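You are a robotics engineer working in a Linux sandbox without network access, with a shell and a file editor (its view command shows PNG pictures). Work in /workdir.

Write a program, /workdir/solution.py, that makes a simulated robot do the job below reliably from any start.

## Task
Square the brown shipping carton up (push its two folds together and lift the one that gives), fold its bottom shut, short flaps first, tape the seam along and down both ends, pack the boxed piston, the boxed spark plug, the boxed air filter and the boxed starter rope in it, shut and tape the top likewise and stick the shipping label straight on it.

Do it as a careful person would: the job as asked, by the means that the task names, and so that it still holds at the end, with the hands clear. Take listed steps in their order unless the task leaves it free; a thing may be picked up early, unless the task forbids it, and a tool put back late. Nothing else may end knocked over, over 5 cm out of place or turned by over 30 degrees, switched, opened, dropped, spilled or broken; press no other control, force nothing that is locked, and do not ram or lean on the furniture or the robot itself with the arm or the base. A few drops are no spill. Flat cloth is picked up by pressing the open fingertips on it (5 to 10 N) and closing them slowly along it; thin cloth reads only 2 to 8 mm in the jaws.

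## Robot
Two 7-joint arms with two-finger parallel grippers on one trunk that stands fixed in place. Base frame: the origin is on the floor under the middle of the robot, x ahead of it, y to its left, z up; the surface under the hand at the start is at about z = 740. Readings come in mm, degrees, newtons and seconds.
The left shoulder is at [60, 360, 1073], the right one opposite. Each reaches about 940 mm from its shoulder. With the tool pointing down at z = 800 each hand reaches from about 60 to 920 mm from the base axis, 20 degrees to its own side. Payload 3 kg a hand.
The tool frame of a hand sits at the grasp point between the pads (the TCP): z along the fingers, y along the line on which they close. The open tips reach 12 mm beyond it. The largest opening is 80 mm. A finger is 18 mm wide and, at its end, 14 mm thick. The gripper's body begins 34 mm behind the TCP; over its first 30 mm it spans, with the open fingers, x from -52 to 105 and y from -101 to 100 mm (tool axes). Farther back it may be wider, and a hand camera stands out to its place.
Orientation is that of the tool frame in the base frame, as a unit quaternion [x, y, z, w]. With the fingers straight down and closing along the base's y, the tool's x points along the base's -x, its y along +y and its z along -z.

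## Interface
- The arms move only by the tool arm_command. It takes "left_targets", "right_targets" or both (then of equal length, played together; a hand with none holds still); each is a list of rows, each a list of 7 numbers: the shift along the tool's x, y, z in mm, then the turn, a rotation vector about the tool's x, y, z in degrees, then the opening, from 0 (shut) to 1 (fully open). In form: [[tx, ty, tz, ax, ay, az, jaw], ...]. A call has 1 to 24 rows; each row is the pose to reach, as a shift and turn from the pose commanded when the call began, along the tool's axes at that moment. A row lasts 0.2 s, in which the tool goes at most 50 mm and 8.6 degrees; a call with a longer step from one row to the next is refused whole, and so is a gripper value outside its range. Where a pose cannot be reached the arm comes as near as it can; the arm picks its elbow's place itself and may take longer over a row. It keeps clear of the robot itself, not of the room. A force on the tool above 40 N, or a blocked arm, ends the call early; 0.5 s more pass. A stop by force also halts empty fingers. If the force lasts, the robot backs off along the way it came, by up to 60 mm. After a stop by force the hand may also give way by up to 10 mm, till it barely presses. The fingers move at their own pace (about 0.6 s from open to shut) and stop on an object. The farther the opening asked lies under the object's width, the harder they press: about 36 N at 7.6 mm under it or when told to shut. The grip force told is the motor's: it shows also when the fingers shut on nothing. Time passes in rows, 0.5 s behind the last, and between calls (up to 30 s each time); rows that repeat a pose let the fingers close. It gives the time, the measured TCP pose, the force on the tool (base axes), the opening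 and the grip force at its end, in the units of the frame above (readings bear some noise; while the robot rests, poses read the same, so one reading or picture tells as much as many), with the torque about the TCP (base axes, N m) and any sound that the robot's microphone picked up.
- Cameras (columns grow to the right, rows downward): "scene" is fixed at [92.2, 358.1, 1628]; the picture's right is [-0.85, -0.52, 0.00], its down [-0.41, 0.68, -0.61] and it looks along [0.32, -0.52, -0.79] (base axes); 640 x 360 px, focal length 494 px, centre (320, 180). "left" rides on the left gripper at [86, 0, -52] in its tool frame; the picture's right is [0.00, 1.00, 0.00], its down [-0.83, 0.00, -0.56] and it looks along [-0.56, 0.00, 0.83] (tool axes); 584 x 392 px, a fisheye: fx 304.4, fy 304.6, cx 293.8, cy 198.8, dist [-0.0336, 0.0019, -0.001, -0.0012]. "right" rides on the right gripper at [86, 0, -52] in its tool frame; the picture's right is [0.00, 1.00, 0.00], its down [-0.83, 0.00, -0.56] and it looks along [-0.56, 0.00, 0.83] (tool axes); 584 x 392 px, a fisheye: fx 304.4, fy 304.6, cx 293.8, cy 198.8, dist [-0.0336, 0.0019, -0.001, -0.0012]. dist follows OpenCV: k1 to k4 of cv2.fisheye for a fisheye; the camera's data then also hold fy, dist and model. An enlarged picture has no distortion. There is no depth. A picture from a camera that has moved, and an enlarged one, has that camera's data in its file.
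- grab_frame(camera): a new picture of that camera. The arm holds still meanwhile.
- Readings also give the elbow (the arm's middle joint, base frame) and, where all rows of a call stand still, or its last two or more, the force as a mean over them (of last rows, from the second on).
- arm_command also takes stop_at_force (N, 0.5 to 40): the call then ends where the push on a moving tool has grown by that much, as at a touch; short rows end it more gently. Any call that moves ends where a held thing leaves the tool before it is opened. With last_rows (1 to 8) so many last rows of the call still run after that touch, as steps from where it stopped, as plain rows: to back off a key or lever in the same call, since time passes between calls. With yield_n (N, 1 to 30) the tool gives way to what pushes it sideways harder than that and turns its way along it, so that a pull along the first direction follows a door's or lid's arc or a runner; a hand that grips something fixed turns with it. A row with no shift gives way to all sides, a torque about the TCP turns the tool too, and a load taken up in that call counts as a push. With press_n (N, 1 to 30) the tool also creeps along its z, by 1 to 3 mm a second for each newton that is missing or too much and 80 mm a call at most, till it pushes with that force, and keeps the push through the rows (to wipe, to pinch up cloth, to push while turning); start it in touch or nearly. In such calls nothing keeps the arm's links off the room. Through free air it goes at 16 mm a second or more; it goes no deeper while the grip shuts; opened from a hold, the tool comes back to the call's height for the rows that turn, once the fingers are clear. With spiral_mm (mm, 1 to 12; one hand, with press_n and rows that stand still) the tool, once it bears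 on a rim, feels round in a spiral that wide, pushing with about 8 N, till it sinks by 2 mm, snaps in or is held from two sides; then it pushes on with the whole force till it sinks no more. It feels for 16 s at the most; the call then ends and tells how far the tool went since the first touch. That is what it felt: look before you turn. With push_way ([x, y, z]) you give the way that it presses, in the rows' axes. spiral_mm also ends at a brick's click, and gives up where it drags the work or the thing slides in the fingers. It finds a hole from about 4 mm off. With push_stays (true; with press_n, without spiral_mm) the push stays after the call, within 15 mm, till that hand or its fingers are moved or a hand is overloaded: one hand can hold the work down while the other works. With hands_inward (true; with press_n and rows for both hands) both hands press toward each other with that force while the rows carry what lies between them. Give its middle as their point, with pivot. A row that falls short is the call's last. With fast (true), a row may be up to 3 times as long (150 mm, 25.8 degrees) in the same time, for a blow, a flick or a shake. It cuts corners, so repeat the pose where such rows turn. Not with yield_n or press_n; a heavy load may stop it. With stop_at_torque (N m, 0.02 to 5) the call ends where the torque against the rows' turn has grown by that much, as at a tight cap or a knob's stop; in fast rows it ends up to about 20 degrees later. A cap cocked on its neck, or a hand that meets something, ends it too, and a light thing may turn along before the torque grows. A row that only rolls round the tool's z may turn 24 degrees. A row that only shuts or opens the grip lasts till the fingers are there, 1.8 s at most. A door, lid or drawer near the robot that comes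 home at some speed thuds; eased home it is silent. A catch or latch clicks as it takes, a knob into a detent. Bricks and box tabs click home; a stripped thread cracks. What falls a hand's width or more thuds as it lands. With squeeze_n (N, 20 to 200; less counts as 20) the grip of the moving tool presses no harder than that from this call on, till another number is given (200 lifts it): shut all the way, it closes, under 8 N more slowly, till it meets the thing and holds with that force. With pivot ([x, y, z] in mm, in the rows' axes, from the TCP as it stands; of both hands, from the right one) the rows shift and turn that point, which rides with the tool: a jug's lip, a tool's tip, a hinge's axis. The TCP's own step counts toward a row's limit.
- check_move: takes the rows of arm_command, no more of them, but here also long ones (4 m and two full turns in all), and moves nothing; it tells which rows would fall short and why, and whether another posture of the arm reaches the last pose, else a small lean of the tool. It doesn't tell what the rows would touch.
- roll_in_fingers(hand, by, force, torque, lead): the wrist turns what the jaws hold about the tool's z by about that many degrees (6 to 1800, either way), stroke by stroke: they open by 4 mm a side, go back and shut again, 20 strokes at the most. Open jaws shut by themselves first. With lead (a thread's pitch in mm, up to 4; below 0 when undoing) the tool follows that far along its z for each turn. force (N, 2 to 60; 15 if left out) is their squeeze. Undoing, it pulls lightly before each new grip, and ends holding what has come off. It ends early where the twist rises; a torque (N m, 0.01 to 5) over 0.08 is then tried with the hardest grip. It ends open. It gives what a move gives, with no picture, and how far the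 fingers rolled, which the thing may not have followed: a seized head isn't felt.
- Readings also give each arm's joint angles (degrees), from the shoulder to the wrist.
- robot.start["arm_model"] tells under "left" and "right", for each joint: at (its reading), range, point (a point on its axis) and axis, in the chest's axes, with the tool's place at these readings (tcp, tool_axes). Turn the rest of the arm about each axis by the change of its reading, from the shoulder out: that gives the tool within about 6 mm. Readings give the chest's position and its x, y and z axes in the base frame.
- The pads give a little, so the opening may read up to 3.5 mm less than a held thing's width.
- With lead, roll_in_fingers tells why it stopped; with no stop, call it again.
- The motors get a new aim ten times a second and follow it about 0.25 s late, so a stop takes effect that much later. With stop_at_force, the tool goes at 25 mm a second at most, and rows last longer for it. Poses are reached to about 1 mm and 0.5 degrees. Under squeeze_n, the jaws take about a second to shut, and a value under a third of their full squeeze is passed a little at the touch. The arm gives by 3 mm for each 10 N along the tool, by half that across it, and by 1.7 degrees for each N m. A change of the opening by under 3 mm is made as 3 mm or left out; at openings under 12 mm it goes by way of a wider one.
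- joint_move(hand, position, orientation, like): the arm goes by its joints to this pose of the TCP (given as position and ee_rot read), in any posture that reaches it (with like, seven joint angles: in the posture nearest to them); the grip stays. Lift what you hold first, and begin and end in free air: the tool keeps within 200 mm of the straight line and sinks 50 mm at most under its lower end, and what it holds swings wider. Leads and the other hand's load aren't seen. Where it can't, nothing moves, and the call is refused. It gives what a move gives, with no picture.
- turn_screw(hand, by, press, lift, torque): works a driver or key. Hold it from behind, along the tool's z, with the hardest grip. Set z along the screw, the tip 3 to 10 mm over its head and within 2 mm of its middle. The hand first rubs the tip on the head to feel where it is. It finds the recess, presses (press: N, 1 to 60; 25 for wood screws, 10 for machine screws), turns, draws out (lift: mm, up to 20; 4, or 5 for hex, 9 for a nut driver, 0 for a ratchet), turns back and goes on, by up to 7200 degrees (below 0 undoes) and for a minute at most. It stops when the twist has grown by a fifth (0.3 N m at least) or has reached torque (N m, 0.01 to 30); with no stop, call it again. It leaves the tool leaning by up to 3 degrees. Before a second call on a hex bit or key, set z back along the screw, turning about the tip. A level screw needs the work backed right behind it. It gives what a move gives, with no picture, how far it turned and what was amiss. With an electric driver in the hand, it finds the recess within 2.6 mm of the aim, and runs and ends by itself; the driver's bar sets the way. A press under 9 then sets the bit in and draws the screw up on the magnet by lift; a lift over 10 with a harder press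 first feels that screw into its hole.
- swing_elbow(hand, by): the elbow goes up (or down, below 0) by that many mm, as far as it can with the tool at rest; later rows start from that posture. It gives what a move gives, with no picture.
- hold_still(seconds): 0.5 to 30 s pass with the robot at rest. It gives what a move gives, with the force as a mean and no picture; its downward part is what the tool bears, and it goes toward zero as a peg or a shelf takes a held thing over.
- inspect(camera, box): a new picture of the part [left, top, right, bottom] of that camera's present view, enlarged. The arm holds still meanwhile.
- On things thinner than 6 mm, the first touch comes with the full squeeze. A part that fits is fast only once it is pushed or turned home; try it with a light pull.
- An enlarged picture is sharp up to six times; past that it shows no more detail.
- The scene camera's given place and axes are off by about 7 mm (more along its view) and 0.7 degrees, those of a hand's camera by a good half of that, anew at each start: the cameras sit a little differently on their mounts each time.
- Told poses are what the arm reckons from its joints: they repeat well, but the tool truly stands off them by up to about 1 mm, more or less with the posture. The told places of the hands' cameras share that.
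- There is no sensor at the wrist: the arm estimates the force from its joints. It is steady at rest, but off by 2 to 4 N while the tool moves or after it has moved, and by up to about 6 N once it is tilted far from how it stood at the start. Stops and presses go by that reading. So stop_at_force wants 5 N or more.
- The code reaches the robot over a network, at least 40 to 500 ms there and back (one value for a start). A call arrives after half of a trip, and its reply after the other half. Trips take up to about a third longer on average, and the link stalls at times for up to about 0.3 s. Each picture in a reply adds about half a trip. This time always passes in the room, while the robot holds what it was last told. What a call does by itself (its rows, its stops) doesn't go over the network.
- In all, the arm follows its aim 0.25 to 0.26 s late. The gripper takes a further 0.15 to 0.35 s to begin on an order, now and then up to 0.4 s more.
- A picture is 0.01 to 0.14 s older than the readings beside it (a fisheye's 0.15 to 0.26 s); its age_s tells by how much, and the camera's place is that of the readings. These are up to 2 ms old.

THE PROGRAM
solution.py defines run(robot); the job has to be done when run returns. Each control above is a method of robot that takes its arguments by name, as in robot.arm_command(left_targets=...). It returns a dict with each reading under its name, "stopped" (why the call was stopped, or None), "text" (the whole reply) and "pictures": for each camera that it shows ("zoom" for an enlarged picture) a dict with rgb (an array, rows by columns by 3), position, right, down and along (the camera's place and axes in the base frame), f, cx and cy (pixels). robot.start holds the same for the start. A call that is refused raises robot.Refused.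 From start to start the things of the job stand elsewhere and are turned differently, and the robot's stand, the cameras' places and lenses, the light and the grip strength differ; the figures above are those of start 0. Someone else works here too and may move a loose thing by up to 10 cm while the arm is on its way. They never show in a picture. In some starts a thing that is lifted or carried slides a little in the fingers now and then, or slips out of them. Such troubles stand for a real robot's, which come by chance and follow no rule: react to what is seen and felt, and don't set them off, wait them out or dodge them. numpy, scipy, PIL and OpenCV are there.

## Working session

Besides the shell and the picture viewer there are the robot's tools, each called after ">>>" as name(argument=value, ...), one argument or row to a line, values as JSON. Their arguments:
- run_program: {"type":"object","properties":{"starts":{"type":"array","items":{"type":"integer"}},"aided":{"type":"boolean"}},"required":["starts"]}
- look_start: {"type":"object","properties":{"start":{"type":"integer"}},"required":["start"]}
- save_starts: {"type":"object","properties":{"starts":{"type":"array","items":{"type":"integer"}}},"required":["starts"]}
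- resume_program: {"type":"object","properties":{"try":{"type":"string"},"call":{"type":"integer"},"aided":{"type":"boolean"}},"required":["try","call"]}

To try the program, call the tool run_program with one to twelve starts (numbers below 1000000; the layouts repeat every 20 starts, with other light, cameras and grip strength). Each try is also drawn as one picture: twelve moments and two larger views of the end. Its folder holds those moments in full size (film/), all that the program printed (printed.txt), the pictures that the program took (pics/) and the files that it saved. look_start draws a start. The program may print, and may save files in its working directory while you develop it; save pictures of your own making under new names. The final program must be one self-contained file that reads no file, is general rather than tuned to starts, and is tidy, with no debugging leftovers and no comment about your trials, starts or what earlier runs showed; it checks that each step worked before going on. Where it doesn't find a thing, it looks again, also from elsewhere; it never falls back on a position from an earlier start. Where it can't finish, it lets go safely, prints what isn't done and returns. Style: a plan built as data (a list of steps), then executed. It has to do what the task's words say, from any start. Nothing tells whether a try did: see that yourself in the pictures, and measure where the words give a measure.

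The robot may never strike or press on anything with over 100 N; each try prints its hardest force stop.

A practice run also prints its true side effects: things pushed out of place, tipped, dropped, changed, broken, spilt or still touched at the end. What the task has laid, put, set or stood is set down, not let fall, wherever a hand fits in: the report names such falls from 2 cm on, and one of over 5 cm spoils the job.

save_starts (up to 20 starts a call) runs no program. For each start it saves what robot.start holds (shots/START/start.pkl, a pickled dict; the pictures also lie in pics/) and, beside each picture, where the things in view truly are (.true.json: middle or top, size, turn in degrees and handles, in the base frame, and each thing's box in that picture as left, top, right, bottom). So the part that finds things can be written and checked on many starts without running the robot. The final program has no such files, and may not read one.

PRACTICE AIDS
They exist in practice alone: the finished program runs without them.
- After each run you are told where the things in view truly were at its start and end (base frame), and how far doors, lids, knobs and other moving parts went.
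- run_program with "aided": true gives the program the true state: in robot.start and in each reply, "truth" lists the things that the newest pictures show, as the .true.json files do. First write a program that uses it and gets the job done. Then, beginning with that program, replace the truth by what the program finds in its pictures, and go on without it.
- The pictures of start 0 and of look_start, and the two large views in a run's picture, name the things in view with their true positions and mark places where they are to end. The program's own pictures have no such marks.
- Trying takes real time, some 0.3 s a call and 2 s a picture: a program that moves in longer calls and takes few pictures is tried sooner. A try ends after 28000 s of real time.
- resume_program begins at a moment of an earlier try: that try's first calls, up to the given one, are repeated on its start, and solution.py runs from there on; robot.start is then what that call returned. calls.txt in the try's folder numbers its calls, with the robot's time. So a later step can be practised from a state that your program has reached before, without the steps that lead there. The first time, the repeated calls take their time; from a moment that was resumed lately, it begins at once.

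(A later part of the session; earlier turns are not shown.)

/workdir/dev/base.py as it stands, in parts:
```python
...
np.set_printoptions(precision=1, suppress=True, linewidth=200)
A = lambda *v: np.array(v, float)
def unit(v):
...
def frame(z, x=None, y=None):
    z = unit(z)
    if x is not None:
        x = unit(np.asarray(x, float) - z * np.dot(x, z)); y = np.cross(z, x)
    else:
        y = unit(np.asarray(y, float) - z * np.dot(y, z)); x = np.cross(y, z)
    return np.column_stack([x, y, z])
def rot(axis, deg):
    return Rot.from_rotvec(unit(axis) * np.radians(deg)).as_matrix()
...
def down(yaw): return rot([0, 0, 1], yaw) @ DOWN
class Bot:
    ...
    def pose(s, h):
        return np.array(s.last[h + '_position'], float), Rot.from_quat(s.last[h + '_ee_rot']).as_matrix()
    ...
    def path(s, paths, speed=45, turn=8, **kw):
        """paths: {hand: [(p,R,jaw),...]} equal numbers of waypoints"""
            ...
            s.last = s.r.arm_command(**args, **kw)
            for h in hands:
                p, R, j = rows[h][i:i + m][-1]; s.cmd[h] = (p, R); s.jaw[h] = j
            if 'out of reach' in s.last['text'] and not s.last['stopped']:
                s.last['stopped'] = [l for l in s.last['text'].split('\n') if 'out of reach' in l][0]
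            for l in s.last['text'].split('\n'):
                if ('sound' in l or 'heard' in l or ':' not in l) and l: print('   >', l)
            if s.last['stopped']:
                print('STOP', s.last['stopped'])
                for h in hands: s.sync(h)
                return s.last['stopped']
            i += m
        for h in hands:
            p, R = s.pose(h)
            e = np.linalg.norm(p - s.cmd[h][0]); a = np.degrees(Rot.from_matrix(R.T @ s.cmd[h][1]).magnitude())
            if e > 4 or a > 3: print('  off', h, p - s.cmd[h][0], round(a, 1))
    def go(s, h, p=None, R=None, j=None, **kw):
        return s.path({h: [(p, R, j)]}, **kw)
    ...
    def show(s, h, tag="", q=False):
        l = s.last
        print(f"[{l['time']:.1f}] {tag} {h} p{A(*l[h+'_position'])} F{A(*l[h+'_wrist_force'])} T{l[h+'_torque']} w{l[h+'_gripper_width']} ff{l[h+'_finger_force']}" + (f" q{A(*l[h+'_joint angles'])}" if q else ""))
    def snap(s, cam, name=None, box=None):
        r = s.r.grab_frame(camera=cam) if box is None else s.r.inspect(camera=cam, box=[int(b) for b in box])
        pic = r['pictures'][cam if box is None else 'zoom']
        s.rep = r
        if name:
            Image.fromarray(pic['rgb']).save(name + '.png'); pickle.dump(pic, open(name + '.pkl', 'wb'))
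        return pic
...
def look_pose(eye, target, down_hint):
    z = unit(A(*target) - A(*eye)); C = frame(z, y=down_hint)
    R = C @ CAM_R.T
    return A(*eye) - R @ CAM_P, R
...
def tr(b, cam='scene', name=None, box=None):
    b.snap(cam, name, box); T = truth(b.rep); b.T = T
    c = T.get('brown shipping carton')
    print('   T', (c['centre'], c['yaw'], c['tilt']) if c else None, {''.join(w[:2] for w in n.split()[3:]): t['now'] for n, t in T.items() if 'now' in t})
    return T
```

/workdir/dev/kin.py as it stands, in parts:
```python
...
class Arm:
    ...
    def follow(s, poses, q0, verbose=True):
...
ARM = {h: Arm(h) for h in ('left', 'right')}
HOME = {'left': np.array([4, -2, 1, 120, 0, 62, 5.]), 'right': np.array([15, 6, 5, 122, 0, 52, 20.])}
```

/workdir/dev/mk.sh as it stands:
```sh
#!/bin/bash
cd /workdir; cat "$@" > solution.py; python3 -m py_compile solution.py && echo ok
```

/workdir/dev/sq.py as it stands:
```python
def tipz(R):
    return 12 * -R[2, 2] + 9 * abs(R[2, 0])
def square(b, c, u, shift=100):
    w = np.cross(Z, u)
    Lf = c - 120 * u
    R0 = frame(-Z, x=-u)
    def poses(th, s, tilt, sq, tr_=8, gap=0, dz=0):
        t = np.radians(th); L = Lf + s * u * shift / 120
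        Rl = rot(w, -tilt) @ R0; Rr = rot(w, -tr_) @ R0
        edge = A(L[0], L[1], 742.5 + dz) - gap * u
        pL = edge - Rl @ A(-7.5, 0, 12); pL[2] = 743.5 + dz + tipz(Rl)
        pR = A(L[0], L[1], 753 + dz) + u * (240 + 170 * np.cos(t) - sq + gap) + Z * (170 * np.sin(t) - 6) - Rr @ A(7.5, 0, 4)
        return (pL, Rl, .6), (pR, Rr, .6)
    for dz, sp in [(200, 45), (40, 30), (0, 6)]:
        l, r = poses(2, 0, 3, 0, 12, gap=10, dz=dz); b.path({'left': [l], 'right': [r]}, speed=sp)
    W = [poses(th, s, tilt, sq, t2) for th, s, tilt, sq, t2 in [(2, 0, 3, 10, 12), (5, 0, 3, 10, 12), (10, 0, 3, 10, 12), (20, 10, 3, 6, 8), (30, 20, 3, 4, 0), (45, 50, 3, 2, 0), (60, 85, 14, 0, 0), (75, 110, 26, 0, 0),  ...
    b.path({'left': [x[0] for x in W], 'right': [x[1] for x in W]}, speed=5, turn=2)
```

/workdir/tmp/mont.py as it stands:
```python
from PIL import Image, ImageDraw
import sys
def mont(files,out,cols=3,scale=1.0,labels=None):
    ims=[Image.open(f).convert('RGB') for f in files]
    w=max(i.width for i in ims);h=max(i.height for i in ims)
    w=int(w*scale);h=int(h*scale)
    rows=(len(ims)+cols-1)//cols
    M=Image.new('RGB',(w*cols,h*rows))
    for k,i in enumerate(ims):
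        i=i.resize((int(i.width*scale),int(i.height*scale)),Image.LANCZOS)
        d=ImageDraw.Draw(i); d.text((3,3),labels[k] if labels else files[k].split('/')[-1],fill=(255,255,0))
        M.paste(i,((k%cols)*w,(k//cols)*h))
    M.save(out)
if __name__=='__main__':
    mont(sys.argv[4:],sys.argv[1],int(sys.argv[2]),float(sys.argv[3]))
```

>>> run_program(
  starts=[13],
  aided=true,
)

```text
start 13: the program ran to its end; ended at 91 s after 38 calls; force stops 0; side effects: none; picture: runs/010_start13/film.png
truly, at the start (base frame, mm): brown shipping carton middle [580.0, -95.0, 742.0], turned -90.0 degrees; boxed piston middle [519.0, 248.0, 768.0], turned -150.0 degrees; brown shipping carton inside top [535.0, -95.0, 828.0], turned -90.0 degrees; boxed spark plug middle [625.0, 142.0, 753.0], turned -115.0 degrees; boxed air filter middle [640.0, 289.0, 757.0], turned -136.0 degrees; boxed starter rope middle [502.0, 122.0, 755.0], turned 109.0 degrees; shipping label middle [720.0, 150.0, 815.0], turned -90.0 degrees; brown shipping carton back wall middle [580.0, -265.0, 752.0], turned to 178.0 degrees (shut 90.0, open 0.0); brown shipping carton back bottom flap middle [486.0, -265.0, 752.0], turned to 0.0 degrees (shut 90.0, open 0.0); brown shipping carton front bottom flap middle [486.0, -95.0, 742.0], turned to 0.0 degrees (shut 90.0, open 0.0); brown shipping carton back top flap middle [674.0, -265.0, 752.0], turned to 0.0 degrees (shut 90.0, open 0.0); brown shipping carton left wall middle [580.0, -60.0, 749.0], turned to 2.0 degrees (shut 90.0, open 0.0); brown shipping carton left bottom flap middle [490.0, -60.0, 749.0], turned to 0.0 degrees (shut 90.0, open 0.0); label feeder middle [746.0, 150.0, 777.0], turned -90.0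 degrees; brown shipping carton front top flap middle [674.0, -95.0, 742.0], turned to 0.0 degrees (shut 90.0, open 0.0); brown shipping carton left top flap middle [670.0, -60.0, 749.0], turned to 0.0 degrees (shut 90.0, open 0.0)
truly, at the end (base frame, mm): brown shipping carton middle [584.0, -106.0, 742.0], turned -91.0 degrees; boxed piston middle [519.0, 248.0, 768.0], turned -150.0 degrees; brown shipping carton inside top [539.0, -105.0, 828.0], turned -91.0 degrees; boxed spark plug middle [625.0, 142.0, 753.0], turned -115.0 degrees; boxed air filter middle [640.0, 289.0, 757.0], turned -136.0 degrees; boxed starter rope middle [502.0, 122.0, 755.0], turned 109.0 degrees; shipping label middle [720.0, 150.0, 815.0], turned -90.0 degrees; brown shipping carton back wall middle [581.0, -262.0, 812.0], turned to 156.9 degrees (shut 90.0, open 0.0); brown shipping carton back top flap middle [675.0, -264.0, 812.0], turned to 0.0 degrees (shut 90.0, open 0.0); brown shipping carton back bottom flap middle [487.0, -261.0, 812.0], turned to 0.3 degrees (shut 90.0, open 0.0); brown shipping carton left bottom flap middle [494.0, -62.0, 779.0], turned to 0.0 degrees (shut 90.0, open 0.0); brown shipping carton front bottom flap middle [490.0, -104.0, 742.0], turned to 0.1 degrees (shut 90.0, open 0.0); brown shipping carton left wall middle [584.0, -63.0, 779.0], turned to 23.1 degrees (shut 90.0, open 0.0); red tape gun middle [594.0, -506.0, 769.0], turned 2.0 degrees; brown shipping carton left top flap middle [674.0, -65.0, 779.0], turned to 0.0 degrees (shut 90.0, open 0.0); brown shipping carton front top flap middle [677.0, -108.0, 742.0], turned to 0.0 degrees (shut 90.0, open 0.0)
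truly, parts that move: brown shipping carton back wall turns from 90 (shut) to 0 (open) degrees: 178 at the start, 88.7 to 178 on the way, 156.9 at the end; brown shipping carton back bottom flap turns from 90 (shut) to 0 (open) degrees: 0 at the start, 0 to 0.3 on the way, 0.3 at the end; brown shipping carton front bottom flap turns from 90 (shut) to 0 (open) degrees: 0 at the start, 0 to 0.1 on the way, 0.1 at the end; brown shipping carton back top flap turns from 90 (shut) to 0 (open) degrees: 0 at the start, 0 to 0 on the way, 0 at the end; brown shipping carton left wall turns from 90 (shut) to 0 (open) degrees: 2 at the start, 2 to 91.3 on the way, 23.1 at the end; brown shipping carton left bottom flap turns from 90 (shut) to 0 (open) degrees: 0 at the start, 0 to 0 on the way, 0 at the end; brown shipping carton front top flap turns from 90 (shut) to 0 (open) degrees: 0 at the start, 0 to 0 on the way, 0 at the end; brown shipping carton left top flap turns from 90 (shut) to 0 (open) degrees: 0 at the start, 0 to 0 on the way, 0 at the end
would meet the other arm; short by 10.0 mm and 2.0 degrees)
   T ([580.0, -108.0, 742.0], -90.0, 0) {'bawa': 150.0, 'batofl': 0.0, 'babofl': 0.0, 'lebofl': 0.0, 'lewa': 30.0, 'frbofl': 0.1, 'letofl': 0.0, 'frtofl': 0.0}
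[29.0]  left p[ 480.4 -124.5  970.6] F[4.5 2.9 0.8] T[-0.29, 0.62, 0.03] w0.0 ff21.2 q[ 22.3  22.1  28.9 108.5 -13.6  47.6  45.7]
   T ([580.0, -108.0, 742.0], -90.0, 0) {'bawa': 150.0, 'batofl': 0.0, 'babofl': 0.0, 'lebofl': 0.0, 'frbofl': 0.1, 'lewa': 30.0, 'letofl': 0.0, 'frtofl': 0.0}
   T ([580.0, -108.0, 742.0], -90.0, 0) {'bawa': 150.0, 'batofl': 0.0, 'babofl': 0.0, 'lebofl': 0.0, 'frbofl': 0.1, 'lewa': 30.0, 'letofl': 0.0, 'frtofl': 0.0}
   T ([580.0, -108.0, 742.0], -90.0, 0) {'lebofl': 0.0, 'bawa': 150.4, 'babofl': 0.0, 'frbofl': 0.1, 'batofl': 0.0, 'lewa': 29.6, 'letofl': 0.0, 'frtofl': 0.0}
[43.6]  left p[ 482.7 -145.5  847.2] F[2.7 1.7 3.7] T[-0.45, 0.5, 0.06] w0.0 ff21.2 q[ 54.2  32.9  -2.  110.9 -66.4  29.6 110.5]
   T ([580.0, -108.0, 742.0], -90.0, 0) {'bawa': 150.5, 'batofl': 0.0, 'babofl': 0.0, 'lebofl': 0.0, 'frbofl': 0.1, 'lewa': 29.5, 'letofl': 0.0, 'frtofl': 0.0}
   T ([580.0, -108.0, 742.0], -90.0, 0) {'bawa': 150.5, 'batofl': 0.0, 'babofl': 0.0, 'lebofl': 0.0, 'frbofl': 0.1, 'lewa': 29.5, 'letofl': 0.0, 'frtofl': 0.0}
   T ([582.0, -106.0, 742.0], -91.0, 0) {'lebofl': 0.0, 'frbofl': 0.1, 'bawa': 156.9, 'babofl': 0.3, 'lewa': 23.1, 'batofl': 0.0, 'letofl': 0.0, 'frtofl': 0.0}
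[58.9]  left p[ 511.  -145.6  831.4] F[2.4 1.9 1.2] T[-0.31, 0.51, -0.02] w0.0 ff20.9 q[101.3  56.9 -55.2 111.2 -48.3   9.1 118.8]
   T ([582.0, -106.0, 742.0], -91.0, 0) {'bawa': 156.9, 'batofl': 0.0, 'babofl': 0.3, 'lebofl': 0.0, 'frbofl': 0.1, 'lewa': 23.1, 'letofl': 0.0, 'frtofl': 0.0}
   T ([582.0, -106.0, 742.0], -91.0, 0) {'bawa': 156.9, 'batofl': 0.0, 'babofl': 0.3, 'lebofl': 0.0, 'frbofl': 0.1, 'lewa': 23.1, 'letofl': 0.0, 'frtofl': 0.0}
   T ([584.0, -106.0, 742.0], -91.0, 0) {'lewa': 23.1, 'lebofl': 0.0, 'bawa': 156.9, 'frbofl': 0.1, 'babofl': 0.3, 'batofl': 0.0, 'letofl': 0.0, 'frtofl': 0.0}
[77.1]  left p[ 543.9 -145.7  834.6] F[1.  0.4 0.8] T[-0.32, 0.25, 0.11] w0.0 ff21.3 q[106.5  71.4 -63.3 110.4 -21.7   3.  103.2]
   T ([584.0, -106.0, 742.0], -91.0, 0) {'bawa': 156.9, 'batofl': 0.0, 'babofl': 0.3, 'lebofl': 0.0, 'frbofl': 0.1, 'lewa': 23.1, 'letofl': 0.0, 'frtofl': 0.0}
   T ([584.0, -106.0, 742.0], -91.0, 0) {'bawa': 156.9, 'batofl': 0.0, 'babofl': 0.3, 'lebofl': 0.0, 'frbofl': 0.1, 'lewa': 23.1, 'letofl': 0.0, 'frtofl': 0.0}
```

```bash
cd /workdir; cut -c1-200 $(ls -d runs/* | tail -1)/printed.txt | head -24
```

```text
   T ([580.0, -209.0, 750.0], -90.0, 4) {'lewa': 87.3, 'lebofl': 0.0, 'ritofl': -0.0, 'letofl': 0.0, 'ribofl': -0.0, 'bawa': 92.8, 'batofl': 0.0, 'babofl': 0.0, 'frbofl': 0.1}
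[18.1]  right p[ 579.9 -337.7  920.7] F[-0.8 -1.4 -1.1] T[-0.04, -0.15, -0.24] w48.1 ff0.2
STOP stopped in row 2 (right hand): the force on the tool changed by as much as was asked; the commanded pose now lies on the row's line, as far along as the tool got
[20.6]  right p[ 580.6 -337.7  896.1] F[-2.5 -0.8 -0.9] T[0.03, -0.34, -0.12] w48.1 ff0.1
   T ([580.0, -208.0, 742.0], -90.0, 0) {'lewa': 91.3, 'ritofl': -0.0, 'ribofl': -0.0, 'lebofl': 0.0, 'letofl': 0.0, 'bawa': 88.7, 'batofl': 0.0, 'babofl': 0.0, 'frbofl': 0.1}
[24.7]  right p[ 580.4 -337.6  895.9] F[-1.9  0.  -1.7] T[0.14, -0.05, -0.08] w48.0 ff0.0
   T ([580.0, -114.0, 742.0], -90.0, 0) {'bawa': 122.7, 'ribofl': -0.0, 'batofl': 0.0, 'babofl': 0.0, 'lewa': 57.3, 'lebofl': 0.0, 'letofl': 0.0, 'frtofl': 0.0}
{'name': 'brown shipping carton back bottom flap', 'centre': [486.0, -205.0, 889.0], 'handles': [[451.0, -244.0, 889.0]], 'moves': 'turns', 'axis': [0.0, -1.0, 0.0], 'pivot': [529.0, -206.0, 889.0], '
STOP left hand out of reach, approached as far as the arm can: row 11 (row 11: the arm would meet the other arm; short by 10.0 mm and 5.0 degrees)
STOP left hand out of reach, approached as far as the arm can: row 1 (row 1: the arm would meet the other arm; short by 10.0 mm and 2.0 degrees)
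   T ([580.0, -108.0, 742.0], -90.0, 0) {'bawa': 150.0, 'batofl': 0.0, 'babofl': 0.0, 'lebofl': 0.0, 'lewa': 30.0, 'frbofl': 0.1, 'letofl': 0.0, 'frtofl': 0.0}
[29.0]  left p[ 480.4 -124.5  970.6] F[4.5 2.9 0.8] T[-0.29, 0.62, 0.03] w0.0 ff21.2 q[ 22.3  22.1  28.9 108.5 -13.6  47.6  45.7]
   T ([580.0, -108.0, 742.0], -90.0, 0) {'bawa': 150.0, 'batofl': 0.0, 'babofl': 0.0, 'lebofl': 0.0, 'frbofl': 0.1, 'lewa': 30.0, 'letofl': 0.0, 'frtofl': 0.0}
   T ([580.0, -108.0, 742.0], -90.0, 0) {'bawa': 150.0, 'batofl': 0.0, 'babofl': 0.0, 'lebofl': 0.0, 'frbofl': 0.1, 'lewa': 30.0, 'letofl': 0.0, 'frtofl': 0.0}
   T ([580.0, -108.0, 742.0], -90.0, 0) {'lebofl': 0.0, 'bawa': 150.4, 'babofl': 0.0, 'frbofl': 0.1, 'batofl': 0.0, 'lewa': 29.6, 'letofl': 0.0, 'frtofl': 0.0}
[43.6]  left p[ 482.7 -145.5  847.2] F[2.7 1.7 3.7] T[-0.45, 0.5, 0.06] w0.0 ff21.2 q[ 54.2  32.9  -2.  110.9 -66.4  29.6 110.5]
   T ([580.0, -108.0, 742.0], -90.0, 0) {'bawa': 150.5, 'batofl': 0.0, 'babofl': 0.0, 'lebofl': 0.0, 'frbofl': 0.1, 'lewa': 29.5, 'letofl': 0.0, 'frtofl': 0.0}
   T ([580.0, -108.0, 742.0], -90.0, 0) {'bawa': 150.5, 'batofl': 0.0, 'babofl': 0.0, 'lebofl': 0.0, 'frbofl': 0.1, 'lewa': 29.5, 'letofl': 0.0, 'frtofl': 0.0}
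   T ([582.0, -106.0, 742.0], -91.0, 0) {'lebofl': 0.0, 'frbofl': 0.1, 'bawa': 156.9, 'babofl': 0.3, 'lewa': 23.1, 'batofl': 0.0, 'letofl': 0.0, 'frtofl': 0.0}
[58.9]  left p[ 511.  -145.6  831.4] F[2.4 1.9 1.2] T[-0.31, 0.51, -0.02] w0.0 ff20.9 q[101.3  56.9 -55.2 111.2 -48.3   9.1 118.8]
   T ([582.0, -106.0, 742.0], -91.0, 0) {'bawa': 156.9, 'batofl': 0.0, 'babofl': 0.3, 'lebofl': 0.0, 'frbofl': 0.1, 'lewa': 23.1, 'letofl': 0.0, 'frtofl': 0.0}
   T ([582.0, -106.0, 742.0], -91.0, 0) {'bawa': 156.9, 'batofl': 0.0, 'babofl': 0.3, 'lebofl': 0.0, 'frbofl': 0.1, 'lewa': 23.1, 'letofl': 0.0, 'frtofl': 0.0}
   T ([584.0, -106.0, 742.0], -91.0, 0) {'lewa': 23.1, 'lebofl': 0.0, 'bawa': 156.9, 'frbofl': 0.1, 'babofl': 0.3, 'batofl': 0.0, 'letofl': 0.0, 'frtofl': 0.0}
[77.1]  left p[ 543.9 -145.7  834.6] F[1.  0.4 0.8] T[-0.32, 0.25, 0.11] w0.0 ff21.3 q[106.5  71.4 -63.3 110.4 -21.7   3.  103.2]
```

```bash
cd /workdir; python3 - <<'E'
s=open('dev/base.py').read()
s=s.replace("A = lambda","_LOG = open('log.txt', 'w')\nimport builtins\ndef print(*a): builtins.print(*a, file=_LOG, flush=True)\nA = lambda",1)
s=s.replace("""{''.join(w[:2] for w in n.split()[3:]): t['now'] for n, t in T.items() if 'now' in t})""","""' '.join(sorted(''.join(w[0] for w in n.split()[3:]).replace('bw','BW').rstrip('f') + f"={t['now']:.0f}" for n, t in T.items() if 'now' in t and n.split()[3:] != ['back', 'wall'])))""")
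s=s.replace("print('STOP', s.last['stopped'])","print('STOP', s.last['stopped'][:130])")
open('dev/base.py','w').write(s)
E
cat > dev/lg <<'E'
#!/bin/bash
cd /workdir; d=$(ls -d runs/* | tail -1); echo $d; cut -c1-${2:-170} $d/log.txt | tail -${1:-40}
E
cat > dev/mv <<'E'
#!/bin/bash
cd /workdir; d=$(ls -d runs/* | tail -1); c=$1; s=$2; shift; shift; f=""; for x in "$@"; do f="$f $d/$x.png"; done; python3 tmp/mont.py tmp/a.png $c $s $f
E
chmod +x dev/lg dev/mv
cat > dev/e6.py <<'E'
def run(robot):
    b = Bot(robot)
    square(b, A(580, -95, 742), -Y)
    b.go('right', b.cmd['right'][0] - 50 * Z, stop_at_force=8); b.show('right')
    b.go('right', b.cmd['right'][0] - 4 * Z, speed=1); b.show('right')
    b.go('left', b.cmd['left'][0] + A(0, 40, 20), speed=10); b.go('left', b.cmd['left'][0] + A(0, 20, 220)); b.show('right'); T = tr(b, 'scene', 's2')
    f = T['brown shipping carton back bottom flap']; print(f)
    hinge = A(*f['pivot']); hinge[1] += 105
    def fp(a, r=70, off=0):
        t = np.radians(a); d = A(-np.cos(t), 0, -np.sin(t)); n = A(-np.sin(t), 0, np.cos(t))
        R = rot(Y, -np.clip(a * .6, 0, 60)) @ down(0)
        return hinge + d * r + n * (4 + off) - R[:, 2] * 12, R, 0
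    b.path({'left': [fp(0, off=60), fp(0, off=10)]})
    for amax in (45, 90, 120):
        b.path({'left': [fp(a, off=4) for a in range(0, amax + 1, 15)]}, speed=10); tr(b, 'scene', f'f{amax}'); b.show('left', q=True)
        b.path({'left': [fp(a, off=4) for a in range(amax, -1, -15)] + [fp(0, off=15)]}, speed=15); tr(b, 'scene')
    robot.hold_still(seconds=10); tr(b, 'scene')
E
dev/mk.sh dev/base.py dev/sq.py dev/e6.py
```

```text
ok
```

>>> run_program(
  starts=[13],
  aided=true,
)

```text
start 13: the program ran to its end; ended at 63 s after 25 calls; force stops 1, the hardest at 56 N; side effects: none; picture: runs/011_start13/film.png
truly, at the start (base frame, mm): brown shipping carton middle [580.0, -95.0, 742.0], turned -90.0 degrees; boxed piston middle [519.0, 248.0, 768.0], turned -150.0 degrees; brown shipping carton inside top [535.0, -95.0, 828.0], turned -90.0 degrees; boxed spark plug middle [625.0, 142.0, 753.0], turned -115.0 degrees; boxed air filter middle [640.0, 289.0, 757.0], turned -136.0 degrees; boxed starter rope middle [502.0, 122.0, 755.0], turned 109.0 degrees; shipping label middle [720.0, 150.0, 815.0], turned -90.0 degrees; brown shipping carton back wall middle [580.0, -265.0, 752.0], turned to 178.0 degrees (shut 90.0, open 0.0); brown shipping carton back bottom flap middle [486.0, -265.0, 752.0], turned to 0.0 degrees (shut 90.0, open 0.0); brown shipping carton front bottom flap middle [486.0, -95.0, 742.0], turned to 0.0 degrees (shut 90.0, open 0.0); brown shipping carton back top flap middle [674.0, -265.0, 752.0], turned to 0.0 degrees (shut 90.0, open 0.0); brown shipping carton left wall middle [580.0, -60.0, 749.0], turned to 2.0 degrees (shut 90.0, open 0.0); brown shipping carton left bottom flap middle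 [490.0, -60.0, 749.0], turned to 0.0 degrees (shut 90.0, open 0.0); label feeder middle [746.0, 150.0, 777.0], turned -90.0 degrees; brown shipping carton front top flap middle [674.0, -95.0, 742.0], turned to 0.0 degrees (shut 90.0, open 0.0); brown shipping carton left top flap middle [670.0, -60.0, 749.0], turned to 0.0 degrees (shut 90.0, open 0.0)
truly, at the end (base frame, mm): brown shipping carton middle [611.0, -72.0, 743.0], turned -97.0 degrees; boxed piston middle [519.0, 248.0, 768.0], turned -150.0 degrees; brown shipping carton inside top [569.0, -67.0, 831.0], turned -97.0 degrees; boxed spark plug middle [625.0, 142.0, 753.0], turned -115.0 degrees; boxed air filter middle [640.0, 289.0, 757.0], turned -136.0 degrees; boxed starter rope middle [502.0, 122.0, 755.0], turned 109.0 degrees; shipping label middle [720.0, 150.0, 815.0], turned -90.0 degrees; brown shipping carton back wall middle [595.0, -216.0, 836.0], turned to 148.4 degrees (shut 90.0, open 0.0); brown shipping carton back bottom flap middle [502.0, -204.0, 832.0], turned to 8.3 degrees (shut 90.0, open 0.0); brown shipping carton right bottom flap middle [498.0, -255.0, 787.0], turned to -5.4 degrees (shut 90.0, open 0.0); brown shipping carton back top flap middle [688.0, -228.0, 834.0], turned to 0.0 degrees (shut 90.0, open 0.0); brown shipping carton left bottom flap middle [529.0, -12.0, 794.0], turned to -1.2 degrees (shut 90.0, open 0.0); red tape gun middle [594.0, -506.0, 769.0], turned 2.0 degrees; brown shipping carton front bottom flap middle [518.0, -60.0, 746.0], turned to 0.9 degrees (shut 90.0, open 0.0); brown shipping carton left wall middle [618.0, -24.0, 791.0], turned to 31.6 degrees (shut 90.0, open 0.0); brown shipping carton left top flap middle [707.0, -35.0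, 789.0], turned to 0.0 degrees (shut 90.0, open 0.0)
truly, parts that move: brown shipping carton back wall turns from 90 (shut) to 0 (open) degrees: 178 at the start, 89 to 178 on the way, 148.4 at the end; brown shipping carton back bottom flap turns from 90 (shut) to 0 (open) degrees: 0 at the start, 0 to 15 on the way, 8.3 at the end; brown shipping carton front bottom flap turns from 90 (shut) to 0 (open) degrees: 0 at the start, 0 to 3.2 on the way, 0.9 at the end; brown shipping carton back top flap turns from 90 (shut) to 0 (open) degrees: 0 at the start, 0 to 0 on the way, 0 at the end; brown shipping carton left wall turns from 90 (shut) to 0 (open) degrees: 2 at the start, 2 to 91 on the way, 31.6 at the end; brown shipping carton left bottom flap turns from 90 (shut) to 0 (open) degrees: 0 at the start, -1.4 to 1.4 on the way, -1.2 at the end; brown shipping carton front top flap turns from 90 (shut) to 0 (open) degrees: 0 at the start, 0 to 1.5 on the way, 1.5 at the end; brown shipping carton left top flap turns from 90 (shut) to 0 (open) degrees: 0 at the start, 0 to 0 on the way, 0 at the end
```

```bash
cd /workdir; dev/lg; dev/mv 2 1.2 s2 f45 f90 f120
```

```text
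runs/011_start13
STOP stopped in row 2 (right hand): the force on the tool changed by as much as was asked; the commanded pose now lies on the row's lin
[20.0]  right p[ 580.2 -338.   895.9] F[-1.6 -1.3 -1.7] T[-0.03, -0.17, -0.13] w48.1 ff0.1
[21.5]  right p[ 580.3 -337.8  895.7] F[-3.4 -0.8  6.8] T[0.09, -0.03, -0.16] w48.3 ff0.7
  off left [ 0.7  4.3 -0.9] 0.6
[24.9]  right p[ 580.2 -337.3  895.5] F[-2.5 -0.7  5.9] T[0.11, 0.07, -0.17] w48.3 ff0.9
   T ([581.0, -207.0, 742.0], -90.0, 0) bb=0 bt=0 lb=0 lt=0 lw=91 rb=-0 rt=-0
{'name': 'brown shipping carton back bottom flap', 'centre': [488.0, -203.0, 915.0], 'handles': [[453.0, -242.0, 915.0]], 'moves': 'turns', 'axis': [0.0, -1.0, 0.0], 'piv
STOP stopped in row 7 (left hand): the force on the tool passed its limit at 56 N (the readings are from after the stop); the commanded
   T ([586.0, -201.0, 745.0], -92.0, 3) bb=15 bt=0 fb=3 lb=1 lw=89 rb=-0 rt=0
[31.0]  left p[ 461.8 -101.3  908.6] F[1.6 0.3 5.1] T[-0.16, 0.47, -0.05] w9.4 ff0.1 q[ 33.1  20.3  17.5 121.6 -47.6  31.3  88.7]
   T ([574.0, -140.0, 742.0], -91.0, 0) bb=14 bt=0 fb=1 lb=-1 lt=0 lw=67 rb=-3
   T ([610.0, -72.0, 743.0], -97.0, 2) bb=9 bt=0 fb=1 lb=-1 lt=0 lw=33 rb=-6
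[38.3]  left p[513.9 -97.4 852.2] F[ 3.  -0.5  1.2] T[-0.22, 0.48, -0.02] w0.0 ff0.0 q[106.7  57.  -63.5 120.3 -47.8   1.  118.3]
   T ([610.0, -72.0, 743.0], -97.0, 2) bb=9 bt=0 fb=1 lb=-1 lt=0 lw=32 rb=-6
   T ([611.0, -72.0, 743.0], -97.0, 2) bb=9 bt=0 fb=1 ft=2 lb=-1 lt=0 lw=32 rb=-6
[46.8]  left p[549.3 -97.4 855.9] F[ 2.8  1.5 -0.7] T[-0.33, 0.06, -0.07] w0.0 ff0.0 q[108.8  70.  -67.5 119.3 -23.7  -4.1 103.7]
   T ([611.0, -72.0, 743.0], -97.0, 1) bb=8 bt=0 fb=1 lb=-1 lt=0 lw=32 rb=-5
   T ([611.0, -72.0, 743.0], -97.0, 1) bb=8 bt=0 fb=1 lb=-1 lt=0 lw=32 rb=-5
```

```bash
cd /workdir; cat > dev/t1.py <<'E'
import sys; sys.path.insert(0,'dev')
from kin import *
import os; os.chdir('tmp')
from base import A,frame,rot,X,Y,Z,down
import builtins
def sqpose(c, n, b, g=45, half=120):
    g=np.radians(g); z=-(n*np.cos(g)+b*np.sin(g)); R=frame(z,x=n*np.sin(g)-b*np.cos(g))
    return c+n*(half+12*np.cos(g)+8*np.sin(g)), R
for cx in (450,550,620):
  for h,n in (('left',Y),('right',-Y)):
    print(cx,h)
    c=A(cx,-200,830)
    R0=frame(-Z,x=Y)
    P=[(c+n*130+Z*100,R0)]
    for a in (-45,0,45):
        P.append(sqpose(c+Z*(0 if a==-45 else 60),n,rot(Y,a)@Z))
    ARM[h].follow(P,HOME[h])
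E
python3 dev/t1.py
```

```text
450 left
[450. -70. 930.] q [ 27.  17.  22. 120.  -9.  45. -36.] err 0.0 0.0 elbow [ 194.  258. 1353.]
[450. -66. 830.] q [ 37.  40.   6. 144. -11. -30. -60.] err 225.9 225.9 elbow [ 268.  195. 1263.]
[450. -66. 890.] q [-26.  47.  62. 138. -21.  -3. -49.] err 0.0 113.8 elbow [ 324.  405. 1260.]
[450. -66. 890.] q [-34.  69.  71. 123.  -6.  37. -41.] err 0.0 0.0 elbow [ 356.  464. 1162.]
450 right
[ 450. -330.  930.] q [  5. -13.  -0. 157.  -0.  36.  94.] err 0.0 0.0 elbow [  71. -360. 1399.]
[ 450. -334.  830.] q [ -1.  12. -13. 157. 105.  59. 116.] err 69.6 69.6 elbow [ 203. -381. 1366.]
[ 450. -334.  890.] q [  6.   2. -17. 150.  57.  57. 116.] err 293.4 293.4 elbow [ 152. -375. 1386.]
[ 450. -334.  890.] q [ 60.  96. -96. 124.  87. 159. 116.] err 375.2 375.2 elbow [ 289. -129. 1049.]
550 left
[550. -70. 930.] q [ 24.  28.  20. 103. -12.  51. -41.] err 0.0 0.0 elbow [ 248.  247. 1315.]
[550. -66. 830.] q [  7.  52.  30. 126. -14. -30. -79.] err 111.5 111.5 elbow [ 346.  283. 1211.]
[550. -66. 890.] q [-24.  53.  61. 122. -10.   9. -63.] err 0.0 13.4 elbow [ 342.  404. 1232.]
[550. -66. 890.] q [-23.  66.  63. 101.   5.  51. -49.] err 0.0 0.0 elbow [ 367.  413. 1170.]
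550 right
[ 550. -330.  930.] q [  9.   3.  -6. 138.   0.  39.  93.] err 0.0 0.0 elbow [ 158. -352. 1384.]
[ 550. -334.  830.] q [ -4.  20.  -6. 141. 104.  56. 116.] err 93.3 93.3 elbow [ 246. -382. 1341.]
[ 550. -334.  890.] q [ 44.  26. -56. 130.  70.  75. 116.] err 289.3 289.3 elbow [ 236. -287. 1338.]
[ 550. -334.  890.] q [ 47.  88. -88. 101.  90. 149. 116.] err 360.6 360.6 elbow [ 336. -186. 1080.]
620 left
[620. -70. 930.] q [ 23.  37.  19.  87. -13.  57. -45.] err 0.0 0.0 elbow [ 284.  238. 1276.]
[620. -66. 830.] q [  2.  58.  32. 113. -21. -30. -79.] err 40.1 40.1 elbow [ 363.  303. 1181.]
[620. -66. 890.] q [-22.  60.  60. 108. -16.  18. -62.] err 0.0 0.0 elbow [ 359.  401. 1197.]
[620. -66. 890.] q [-17.  72.  62.  82.   1.  61. -48.] err 0.0 0.0 elbow [ 380.  382. 1134.]
620 right
[ 620. -330.  930.] q [ 11.  13.  -8. 124.   3.  43.  91.] err 0.0 0.0 elbow [ 211. -342. 1362.]
[ 620. -334.  830.] q [ -9.  27.   0. 129. 101.  52. 116.] err 110.9 110.9 elbow [ 275. -392. 1317.]
[ 620. -334.  890.] q [ 45.  43. -62. 116.  80.  88. 116.] err 296.3 296.3 elbow [ 285. -239. 1277.]
[ 620. -334.  890.] q [ 36.  80. -79.  84.  90. 141. 116.] err 397.3 397.3 elbow [ 362. -243. 1114.]
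```

```bash
cd /workdir; cat > dev/e7.py <<'E'
ROLLER = A(-204, -32, 0)
def gun_pose(c, t, psi, n=Z):
    """roller centre c, travel t, handle leaning psi toward t"""
    h = np.cross(t, n); R = frame(h, x=n * np.cos(np.radians(psi)) + t * np.sin(np.radians(psi)))
    return c - R @ ROLLER, R, 0
def run(robot):
    b = Bot(robot)
    G = A(505.5, -526, 769) + rot(Z, 2) @ A(25, 0, 0)
    b.go('right', G + 150 * Z, down(2), .7); b.go('right', G + 30 * Z); b.go('right', G, speed=8); b.show('right')
    b.path({'right': [(None, None, 0)] * 6}); b.show('right'); b.snap('right', 'g0')
    b.go('right', G + 100 * Z, speed=15); b.last = robot.hold_still(seconds=1); b.show('right'); T = tr(b, 'right', 'g1'); print(T.get('red tape gun'))
    t = -X; c = A(680, -270, 754 + 12)
    b.go('right', G + 300 * Z)
    b.path({'right': [gun_pose(c + 60 * Z, t, 10)]}); b.last = robot.hold_still(seconds=1); b.show('right', q=True); T = tr(b, 'scene', 's1'); print(T.get('red tape gun'))
    p, R = look_pose([600, 0, 900], [600, -270, 760], [0, 0, -1]); print(p)
    b.go('left', A(560, 100, 1000), down(-90)); b.go('left', p, R); b.show('left', q=True); b.snap('left', 'l0')
    b.path({'right': [gun_pose(c + 10 * Z, t, 10)]}, speed=15)
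    b.path({'right': [gun_pose(c - 20 * Z, t, 10)]}, stop_at_force=6); b.show('right')
    b.go('right', b.cmd['right'][0] - 3 * Z, speed=1); b.show('right'); b.snap('left', 'l1')
    for i in range(4):
        b.go('right', b.cmd['right'][0] + 30 * t, speed=5); b.show('right'); tr(b, 'left', f'l{i+2}')
    print(b.last['text'])
E
dev/mk.sh dev/base.py dev/e7.py
```

```text
ok
```

>>> run_program(
  starts=[13],
  aided=true,
)

```text
start 13: the program ran to its end; ended at 43 s after 27 calls; force stops 0; side effects: parcel gun is still touched; parcel label is still touched; picture: runs/012_start13/film.png
truly, at the start (base frame, mm): brown shipping carton middle [580.0, -95.0, 742.0], turned -90.0 degrees; boxed piston middle [519.0, 248.0, 768.0], turned -150.0 degrees; brown shipping carton inside top [535.0, -95.0, 828.0], turned -90.0 degrees; boxed spark plug middle [625.0, 142.0, 753.0], turned -115.0 degrees; boxed air filter middle [640.0, 289.0, 757.0], turned -136.0 degrees; boxed starter rope middle [502.0, 122.0, 755.0], turned 109.0 degrees; shipping label middle [720.0, 150.0, 815.0], turned -90.0 degrees; brown shipping carton back wall middle [580.0, -265.0, 752.0], turned to 178.0 degrees (shut 90.0, open 0.0); brown shipping carton back bottom flap middle [486.0, -265.0, 752.0], turned to 0.0 degrees (shut 90.0, open 0.0); brown shipping carton front bottom flap middle [486.0, -95.0, 742.0], turned to 0.0 degrees (shut 90.0, open 0.0); brown shipping carton back top flap middle [674.0, -265.0, 752.0], turned to 0.0 degrees (shut 90.0, open 0.0); brown shipping carton left wall middle [580.0, -60.0, 749.0], turned to 2.0 degrees (shut 90.0, open 0.0); brown shipping carton left bottom flap middle [490.0, -60.0, 749.0], turned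 to 0.0 degrees (shut 90.0, open 0.0); label feeder middle [746.0, 150.0, 777.0], turned -90.0 degrees; brown shipping carton front top flap middle [674.0, -95.0, 742.0], turned to 0.0 degrees (shut 90.0, open 0.0); brown shipping carton left top flap middle [670.0, -60.0, 749.0], turned to 0.0 degrees (shut 90.0, open 0.0)
truly, at the end (base frame, mm): boxed piston middle [519.0, 248.0, 768.0], turned -150.0 degrees; brown shipping carton inside top [535.0, -95.0, 828.0], turned -90.0 degrees; boxed spark plug middle [625.0, 142.0, 753.0], turned -115.0 degrees; boxed air filter middle [640.0, 289.0, 757.0], turned -136.0 degrees; boxed starter rope middle [502.0, 122.0, 755.0], turned 109.0 degrees; shipping label middle [720.0, 150.0, 815.0], turned -90.0 degrees; red tape gun middle [582.0, -236.0, 900.0], turned 75.0 degrees; brown shipping carton left wall middle [580.0, -60.0, 749.0], turned to 2.0 degrees (shut 90.0, open 0.0); brown shipping carton left top flap middle [670.0, -60.0, 749.0], turned to 0.0 degrees (shut 90.0, open 0.0); brown shipping carton front top flap middle [674.0, -95.0, 742.0], turned to 0.0 degrees (shut 90.0, open 0.0); brown shipping carton left bottom flap middle [490.0, -60.0, 749.0], turned to 0.0 degrees (shut 90.0, open 0.0); brown shipping carton front bottom flap middle [486.0, -95.0, 742.0], turned to 0.0 degrees (shut 90.0, open 0.0); brown shipping carton back wall middle [580.0, -265.0, 752.0], turned to 178.0 degrees (shut 90.0, open 0.0); brown shipping carton back bottom flap middle [486.0, -265.0, 752.0], turned to 0.0 degrees (shut 90.0, open 0.0); brown shipping carton back top flap middle [674.0, -265.0, 751.0], turned to 0.4 degrees (shut 90.0, open 0.0); label feeder middle [746.0, 150.0, 777.0], turned -90.0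 degrees
truly, parts that move: brown shipping carton back wall turns from 90 (shut) to 0 (open) degrees: 178 at the start, 178 to 178 on the way, 178 at the end; brown shipping carton back bottom flap turns from 90 (shut) to 0 (open) degrees: 0 at the start, 0 to 0 on the way, 0 at the end; brown shipping carton front bottom flap turns from 90 (shut) to 0 (open) degrees: 0 at the start, 0 to 0 on the way, 0 at the end; brown shipping carton back top flap turns from 90 (shut) to 0 (open) degrees: 0 at the start, 0 to 0.4 on the way, 0.4 at the end; brown shipping carton left wall turns from 90 (shut) to 0 (open) degrees: 2 at the start, 2 to 2 on the way, 2 at the end; brown shipping carton left bottom flap turns from 90 (shut) to 0 (open) degrees: 0 at the start, 0 to 0 on the way, 0 at the end; brown shipping carton front top flap turns from 90 (shut) to 0 (open) degrees: 0 at the start, 0 to 0 on the way, 0 at the end; brown shipping carton left top flap turns from 90 (shut) to 0 (open) degrees: 0 at the start, 0 to 0 on the way, 0 at the end
```

```bash
cd /workdir; dev/lg 60 220 | head -26; dev/mv 3 1 g1 s1 l0 l1 l3 l5
```

```text
runs/012_start13
[5.4]  right p[ 530.5 -525.5  769.1] F[-1.2  0.1 -0.1] T[0.05, -0.14, -0.06] w55.9 ff0.1
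[7.9]  right p[ 530.5 -525.3  769.2] F[-1.2  0.1 -0.5] T[0.03, -0.1, -0.04] w22.1 ff26.9
[12.2]  right p[ 530.3 -525.3  868.8] F[-2.2  1.3 -4.2] T[-0.23, 0.1, -0.21] w21.9 ff27.5
   T ([580.0, -95.0, 742.0], -90.0, 0) bb=0 bt=0 rb=-0 rt=-0 rw=2
{'name': 'red tape gun', 'centre': [593.0, -506.0, 866.0], 'size': [307.0, 125.0, 58.0], 'yaw': 2.0, 'tilt': 2, 'foot_top_z': [832.0, 900.0], 'handles': [[501.0, -526.0, 869.0]]}
[19.8]  right p[ 676.  -270.3 1032.2] F[-0.9 -1.4 -5.3] T[-0.03, 0.42, -0.29] w21.9 ff27.2 q[ -9.6  30.8  -2.9 103.2  82.5  99.6  35.1]
   T ([580.0, -95.0, 742.0], -90.0, 0) bb=0 bt=0 ft=0 rb=-0 rt=-0 rw=2
{'name': 'red tape gun', 'centre': [702.0, -237.0, 982.0], 'size': [307.0, 125.0, 58.0], 'yaw': 74.0, 'tilt': 121, 'foot_top_z': [827.0, 1137.0], 'handles': [[672.0, -285.0, 1057.0]]}
[600.  -61.8 820.8]
   > the left wrist leant on something, up to 46 N
STOP stopped in row 19 (left hand): the arm was blocked (hand on something outside); the commanded pose is now the measured one
[28.1]  left p[599.5 -33.7 865.2] F[3.2 2.6 0.2] T[-0.26, 0.12, -0.3] w80.0 ff0.1 q[ 0.6 57.5 22.  88.6 71.1 82.9 14.3]
   > the left wrist leant on something, up to 9 N
   > the left wrist leant on something, up to 8 N
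[32.0]  right p[ 675.9 -270.4  951.6] F[-1.  -1.9 -4.1] T[-0.21, 0.22, -0.29] w21.9 ff26.8
   > the left wrist leant on something, up to 7 N
[33.3]  right p[ 675.6 -270.8  950.1] F[-0.2 -2.4 -0.6] T[0.11, 0.3, -0.15] w21.9 ff26.2
   > the left wrist leant on something, up to 8 N
[35.7]  right p[ 646.  -270.6  949.6] F[ 0.8 -0.3  0.5] T[0.69, 0.4, -0.27] w21.9 ff26.7
   T None bt=0 fb=-0 ft=0 lb=0 lt=0 lw=2 rt=-0 rw=2
   > the left wrist leant on something, up to 8 N
[38.1]  right p[ 616.4 -270.8  949.5] F[ 0.6 -0.6  2.1] T[0.49, 0.16, -0.31] w21.9 ff27.3
   T None bt=0 fb=0 ft=0 lb=0 lt=0 lw=2 rt=-0 rw=2
   > the left wrist leant on something, up to 8 N
[40.5]  right p[ 585.8 -270.6  949.6] F[ 0.8 -1.6  1.1] T[0.27, 0.24, -0.23] w21.9 ff27.3
```

View /workdir/tmp/a.png

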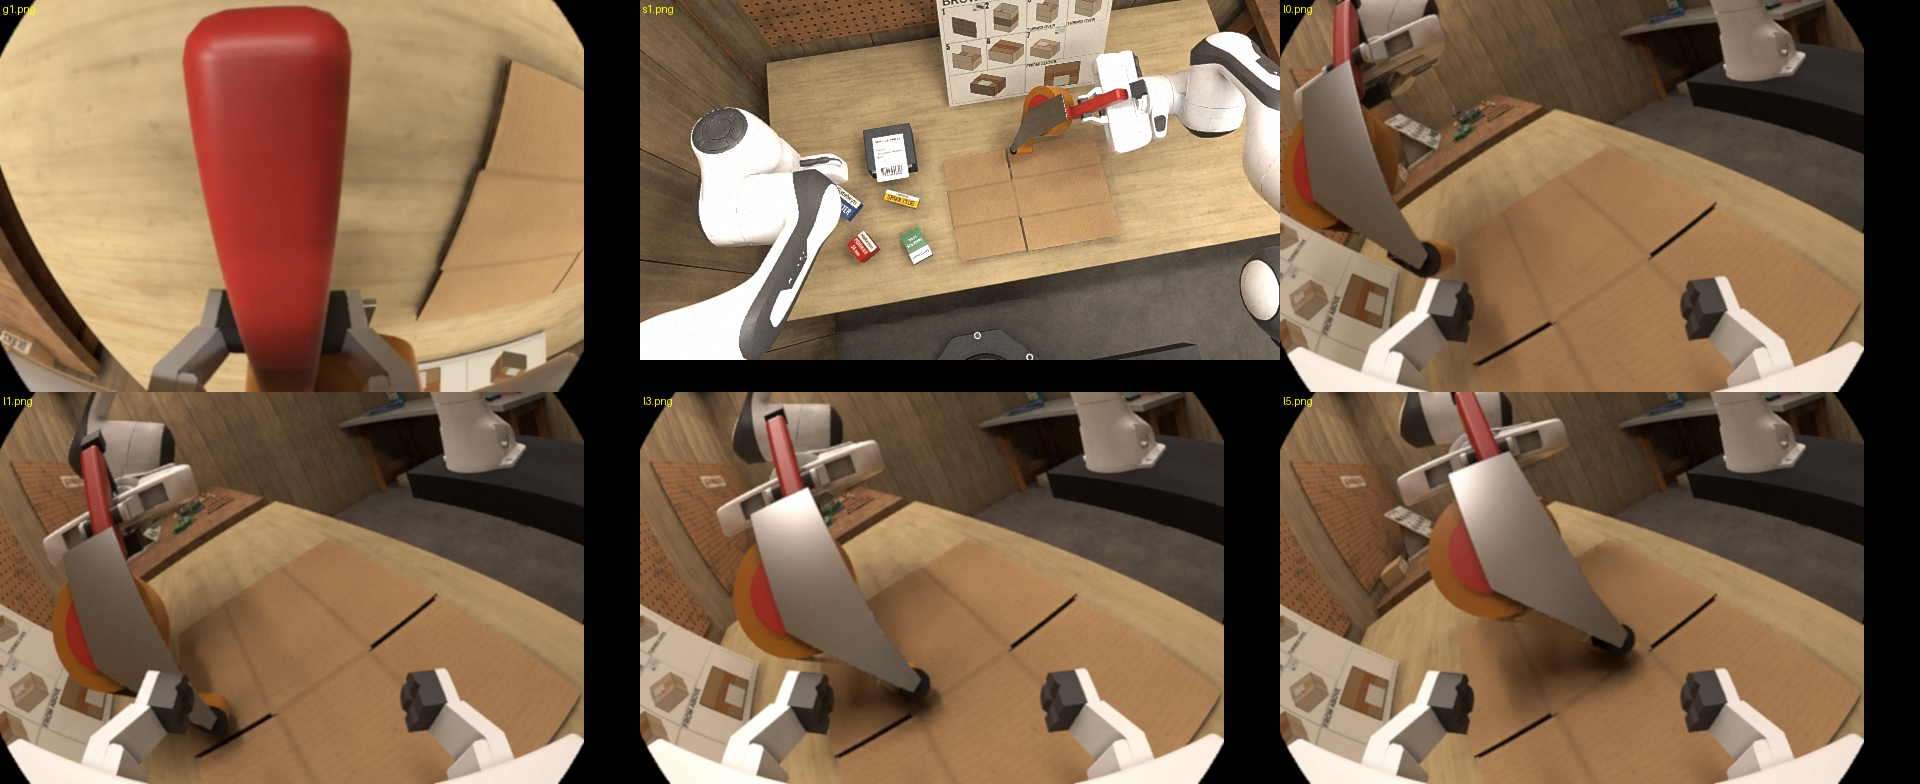

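```bash
cd /workdir; cat > dev/e7.py <<'E'
ROLLER = A(-177, -32, 0)
def gun_pose(c, t, psi, n=Z):
    """roller centre c, travel t, handle leaning psi toward t"""
    h = np.cross(t, n); R = frame(h, x=n * np.cos(np.radians(psi)) + t * np.sin(np.radians(psi)))
    return c - R @ ROLLER, R, 0
def gun(b, cam='scene', name=None):
    T = tr(b, cam, name); g = T.get('red tape gun')
    if g:
        p, R = b.pose('right'); print('   gun in tool', R.T @ (A(*g['centre']) - p), R.T @ (A(*g['handles'][0]) - p), g['tilt'])
def run(robot):
    b = Bot(robot)
    G = A(505.5, -526, 769) + rot(Z, 2) @ A(52, 0, 0)
    b.go('right', G + 150 * Z, down(2), .55); b.go('right', G + 30 * Z); b.go('right', G, speed=8); b.show('right')
    b.path({'right': [(None, None, 0)] * 6}); b.show('right'); gun(b, 'right', 'g0')
    b.go('right', G + 100 * Z, speed=10); b.show('right'); gun(b, 'right', 'g1')
    t = -X; c = A(680, -270, 754 + 12)
    b.go('right', G + 300 * Z, speed=20); gun(b, 'right')
    b.path({'right': [gun_pose(c + 100 * Z, t, 0)]}, speed=20, turn=4); b.show('right', q=True); gun(b, 'right', 'g2')
    p, R = look_pose([620, -60, 980], [620, -270, 760], [0, 0, -1]); print(p)
    b.go('left', A(560, 100, 1050), down(-90)); b.go('left', p, R); b.show('left', q=True); b.snap('left', 'l0')
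    b.path({'right': [gun_pose(c + 10 * Z, t, 0)]}, speed=15); b.show('right')
    b.path({'right': [gun_pose(c - 20 * Z, t, 0)]}, stop_at_force=6); b.show('right')
    b.go('right', b.cmd['right'][0] - 3 * Z, speed=1); b.show('right'); b.snap('left', 'l1')
    for i in range(4):
        b.go('right', b.cmd['right'][0] + 30 * t, speed=5); b.show('right'); gun(b, 'left', f'l{i+2}')
    b.snap('left', 'z', [200, 110, 390, 290])
E
dev/mk.sh dev/base.py dev/e7.py
```

```text
ok
```

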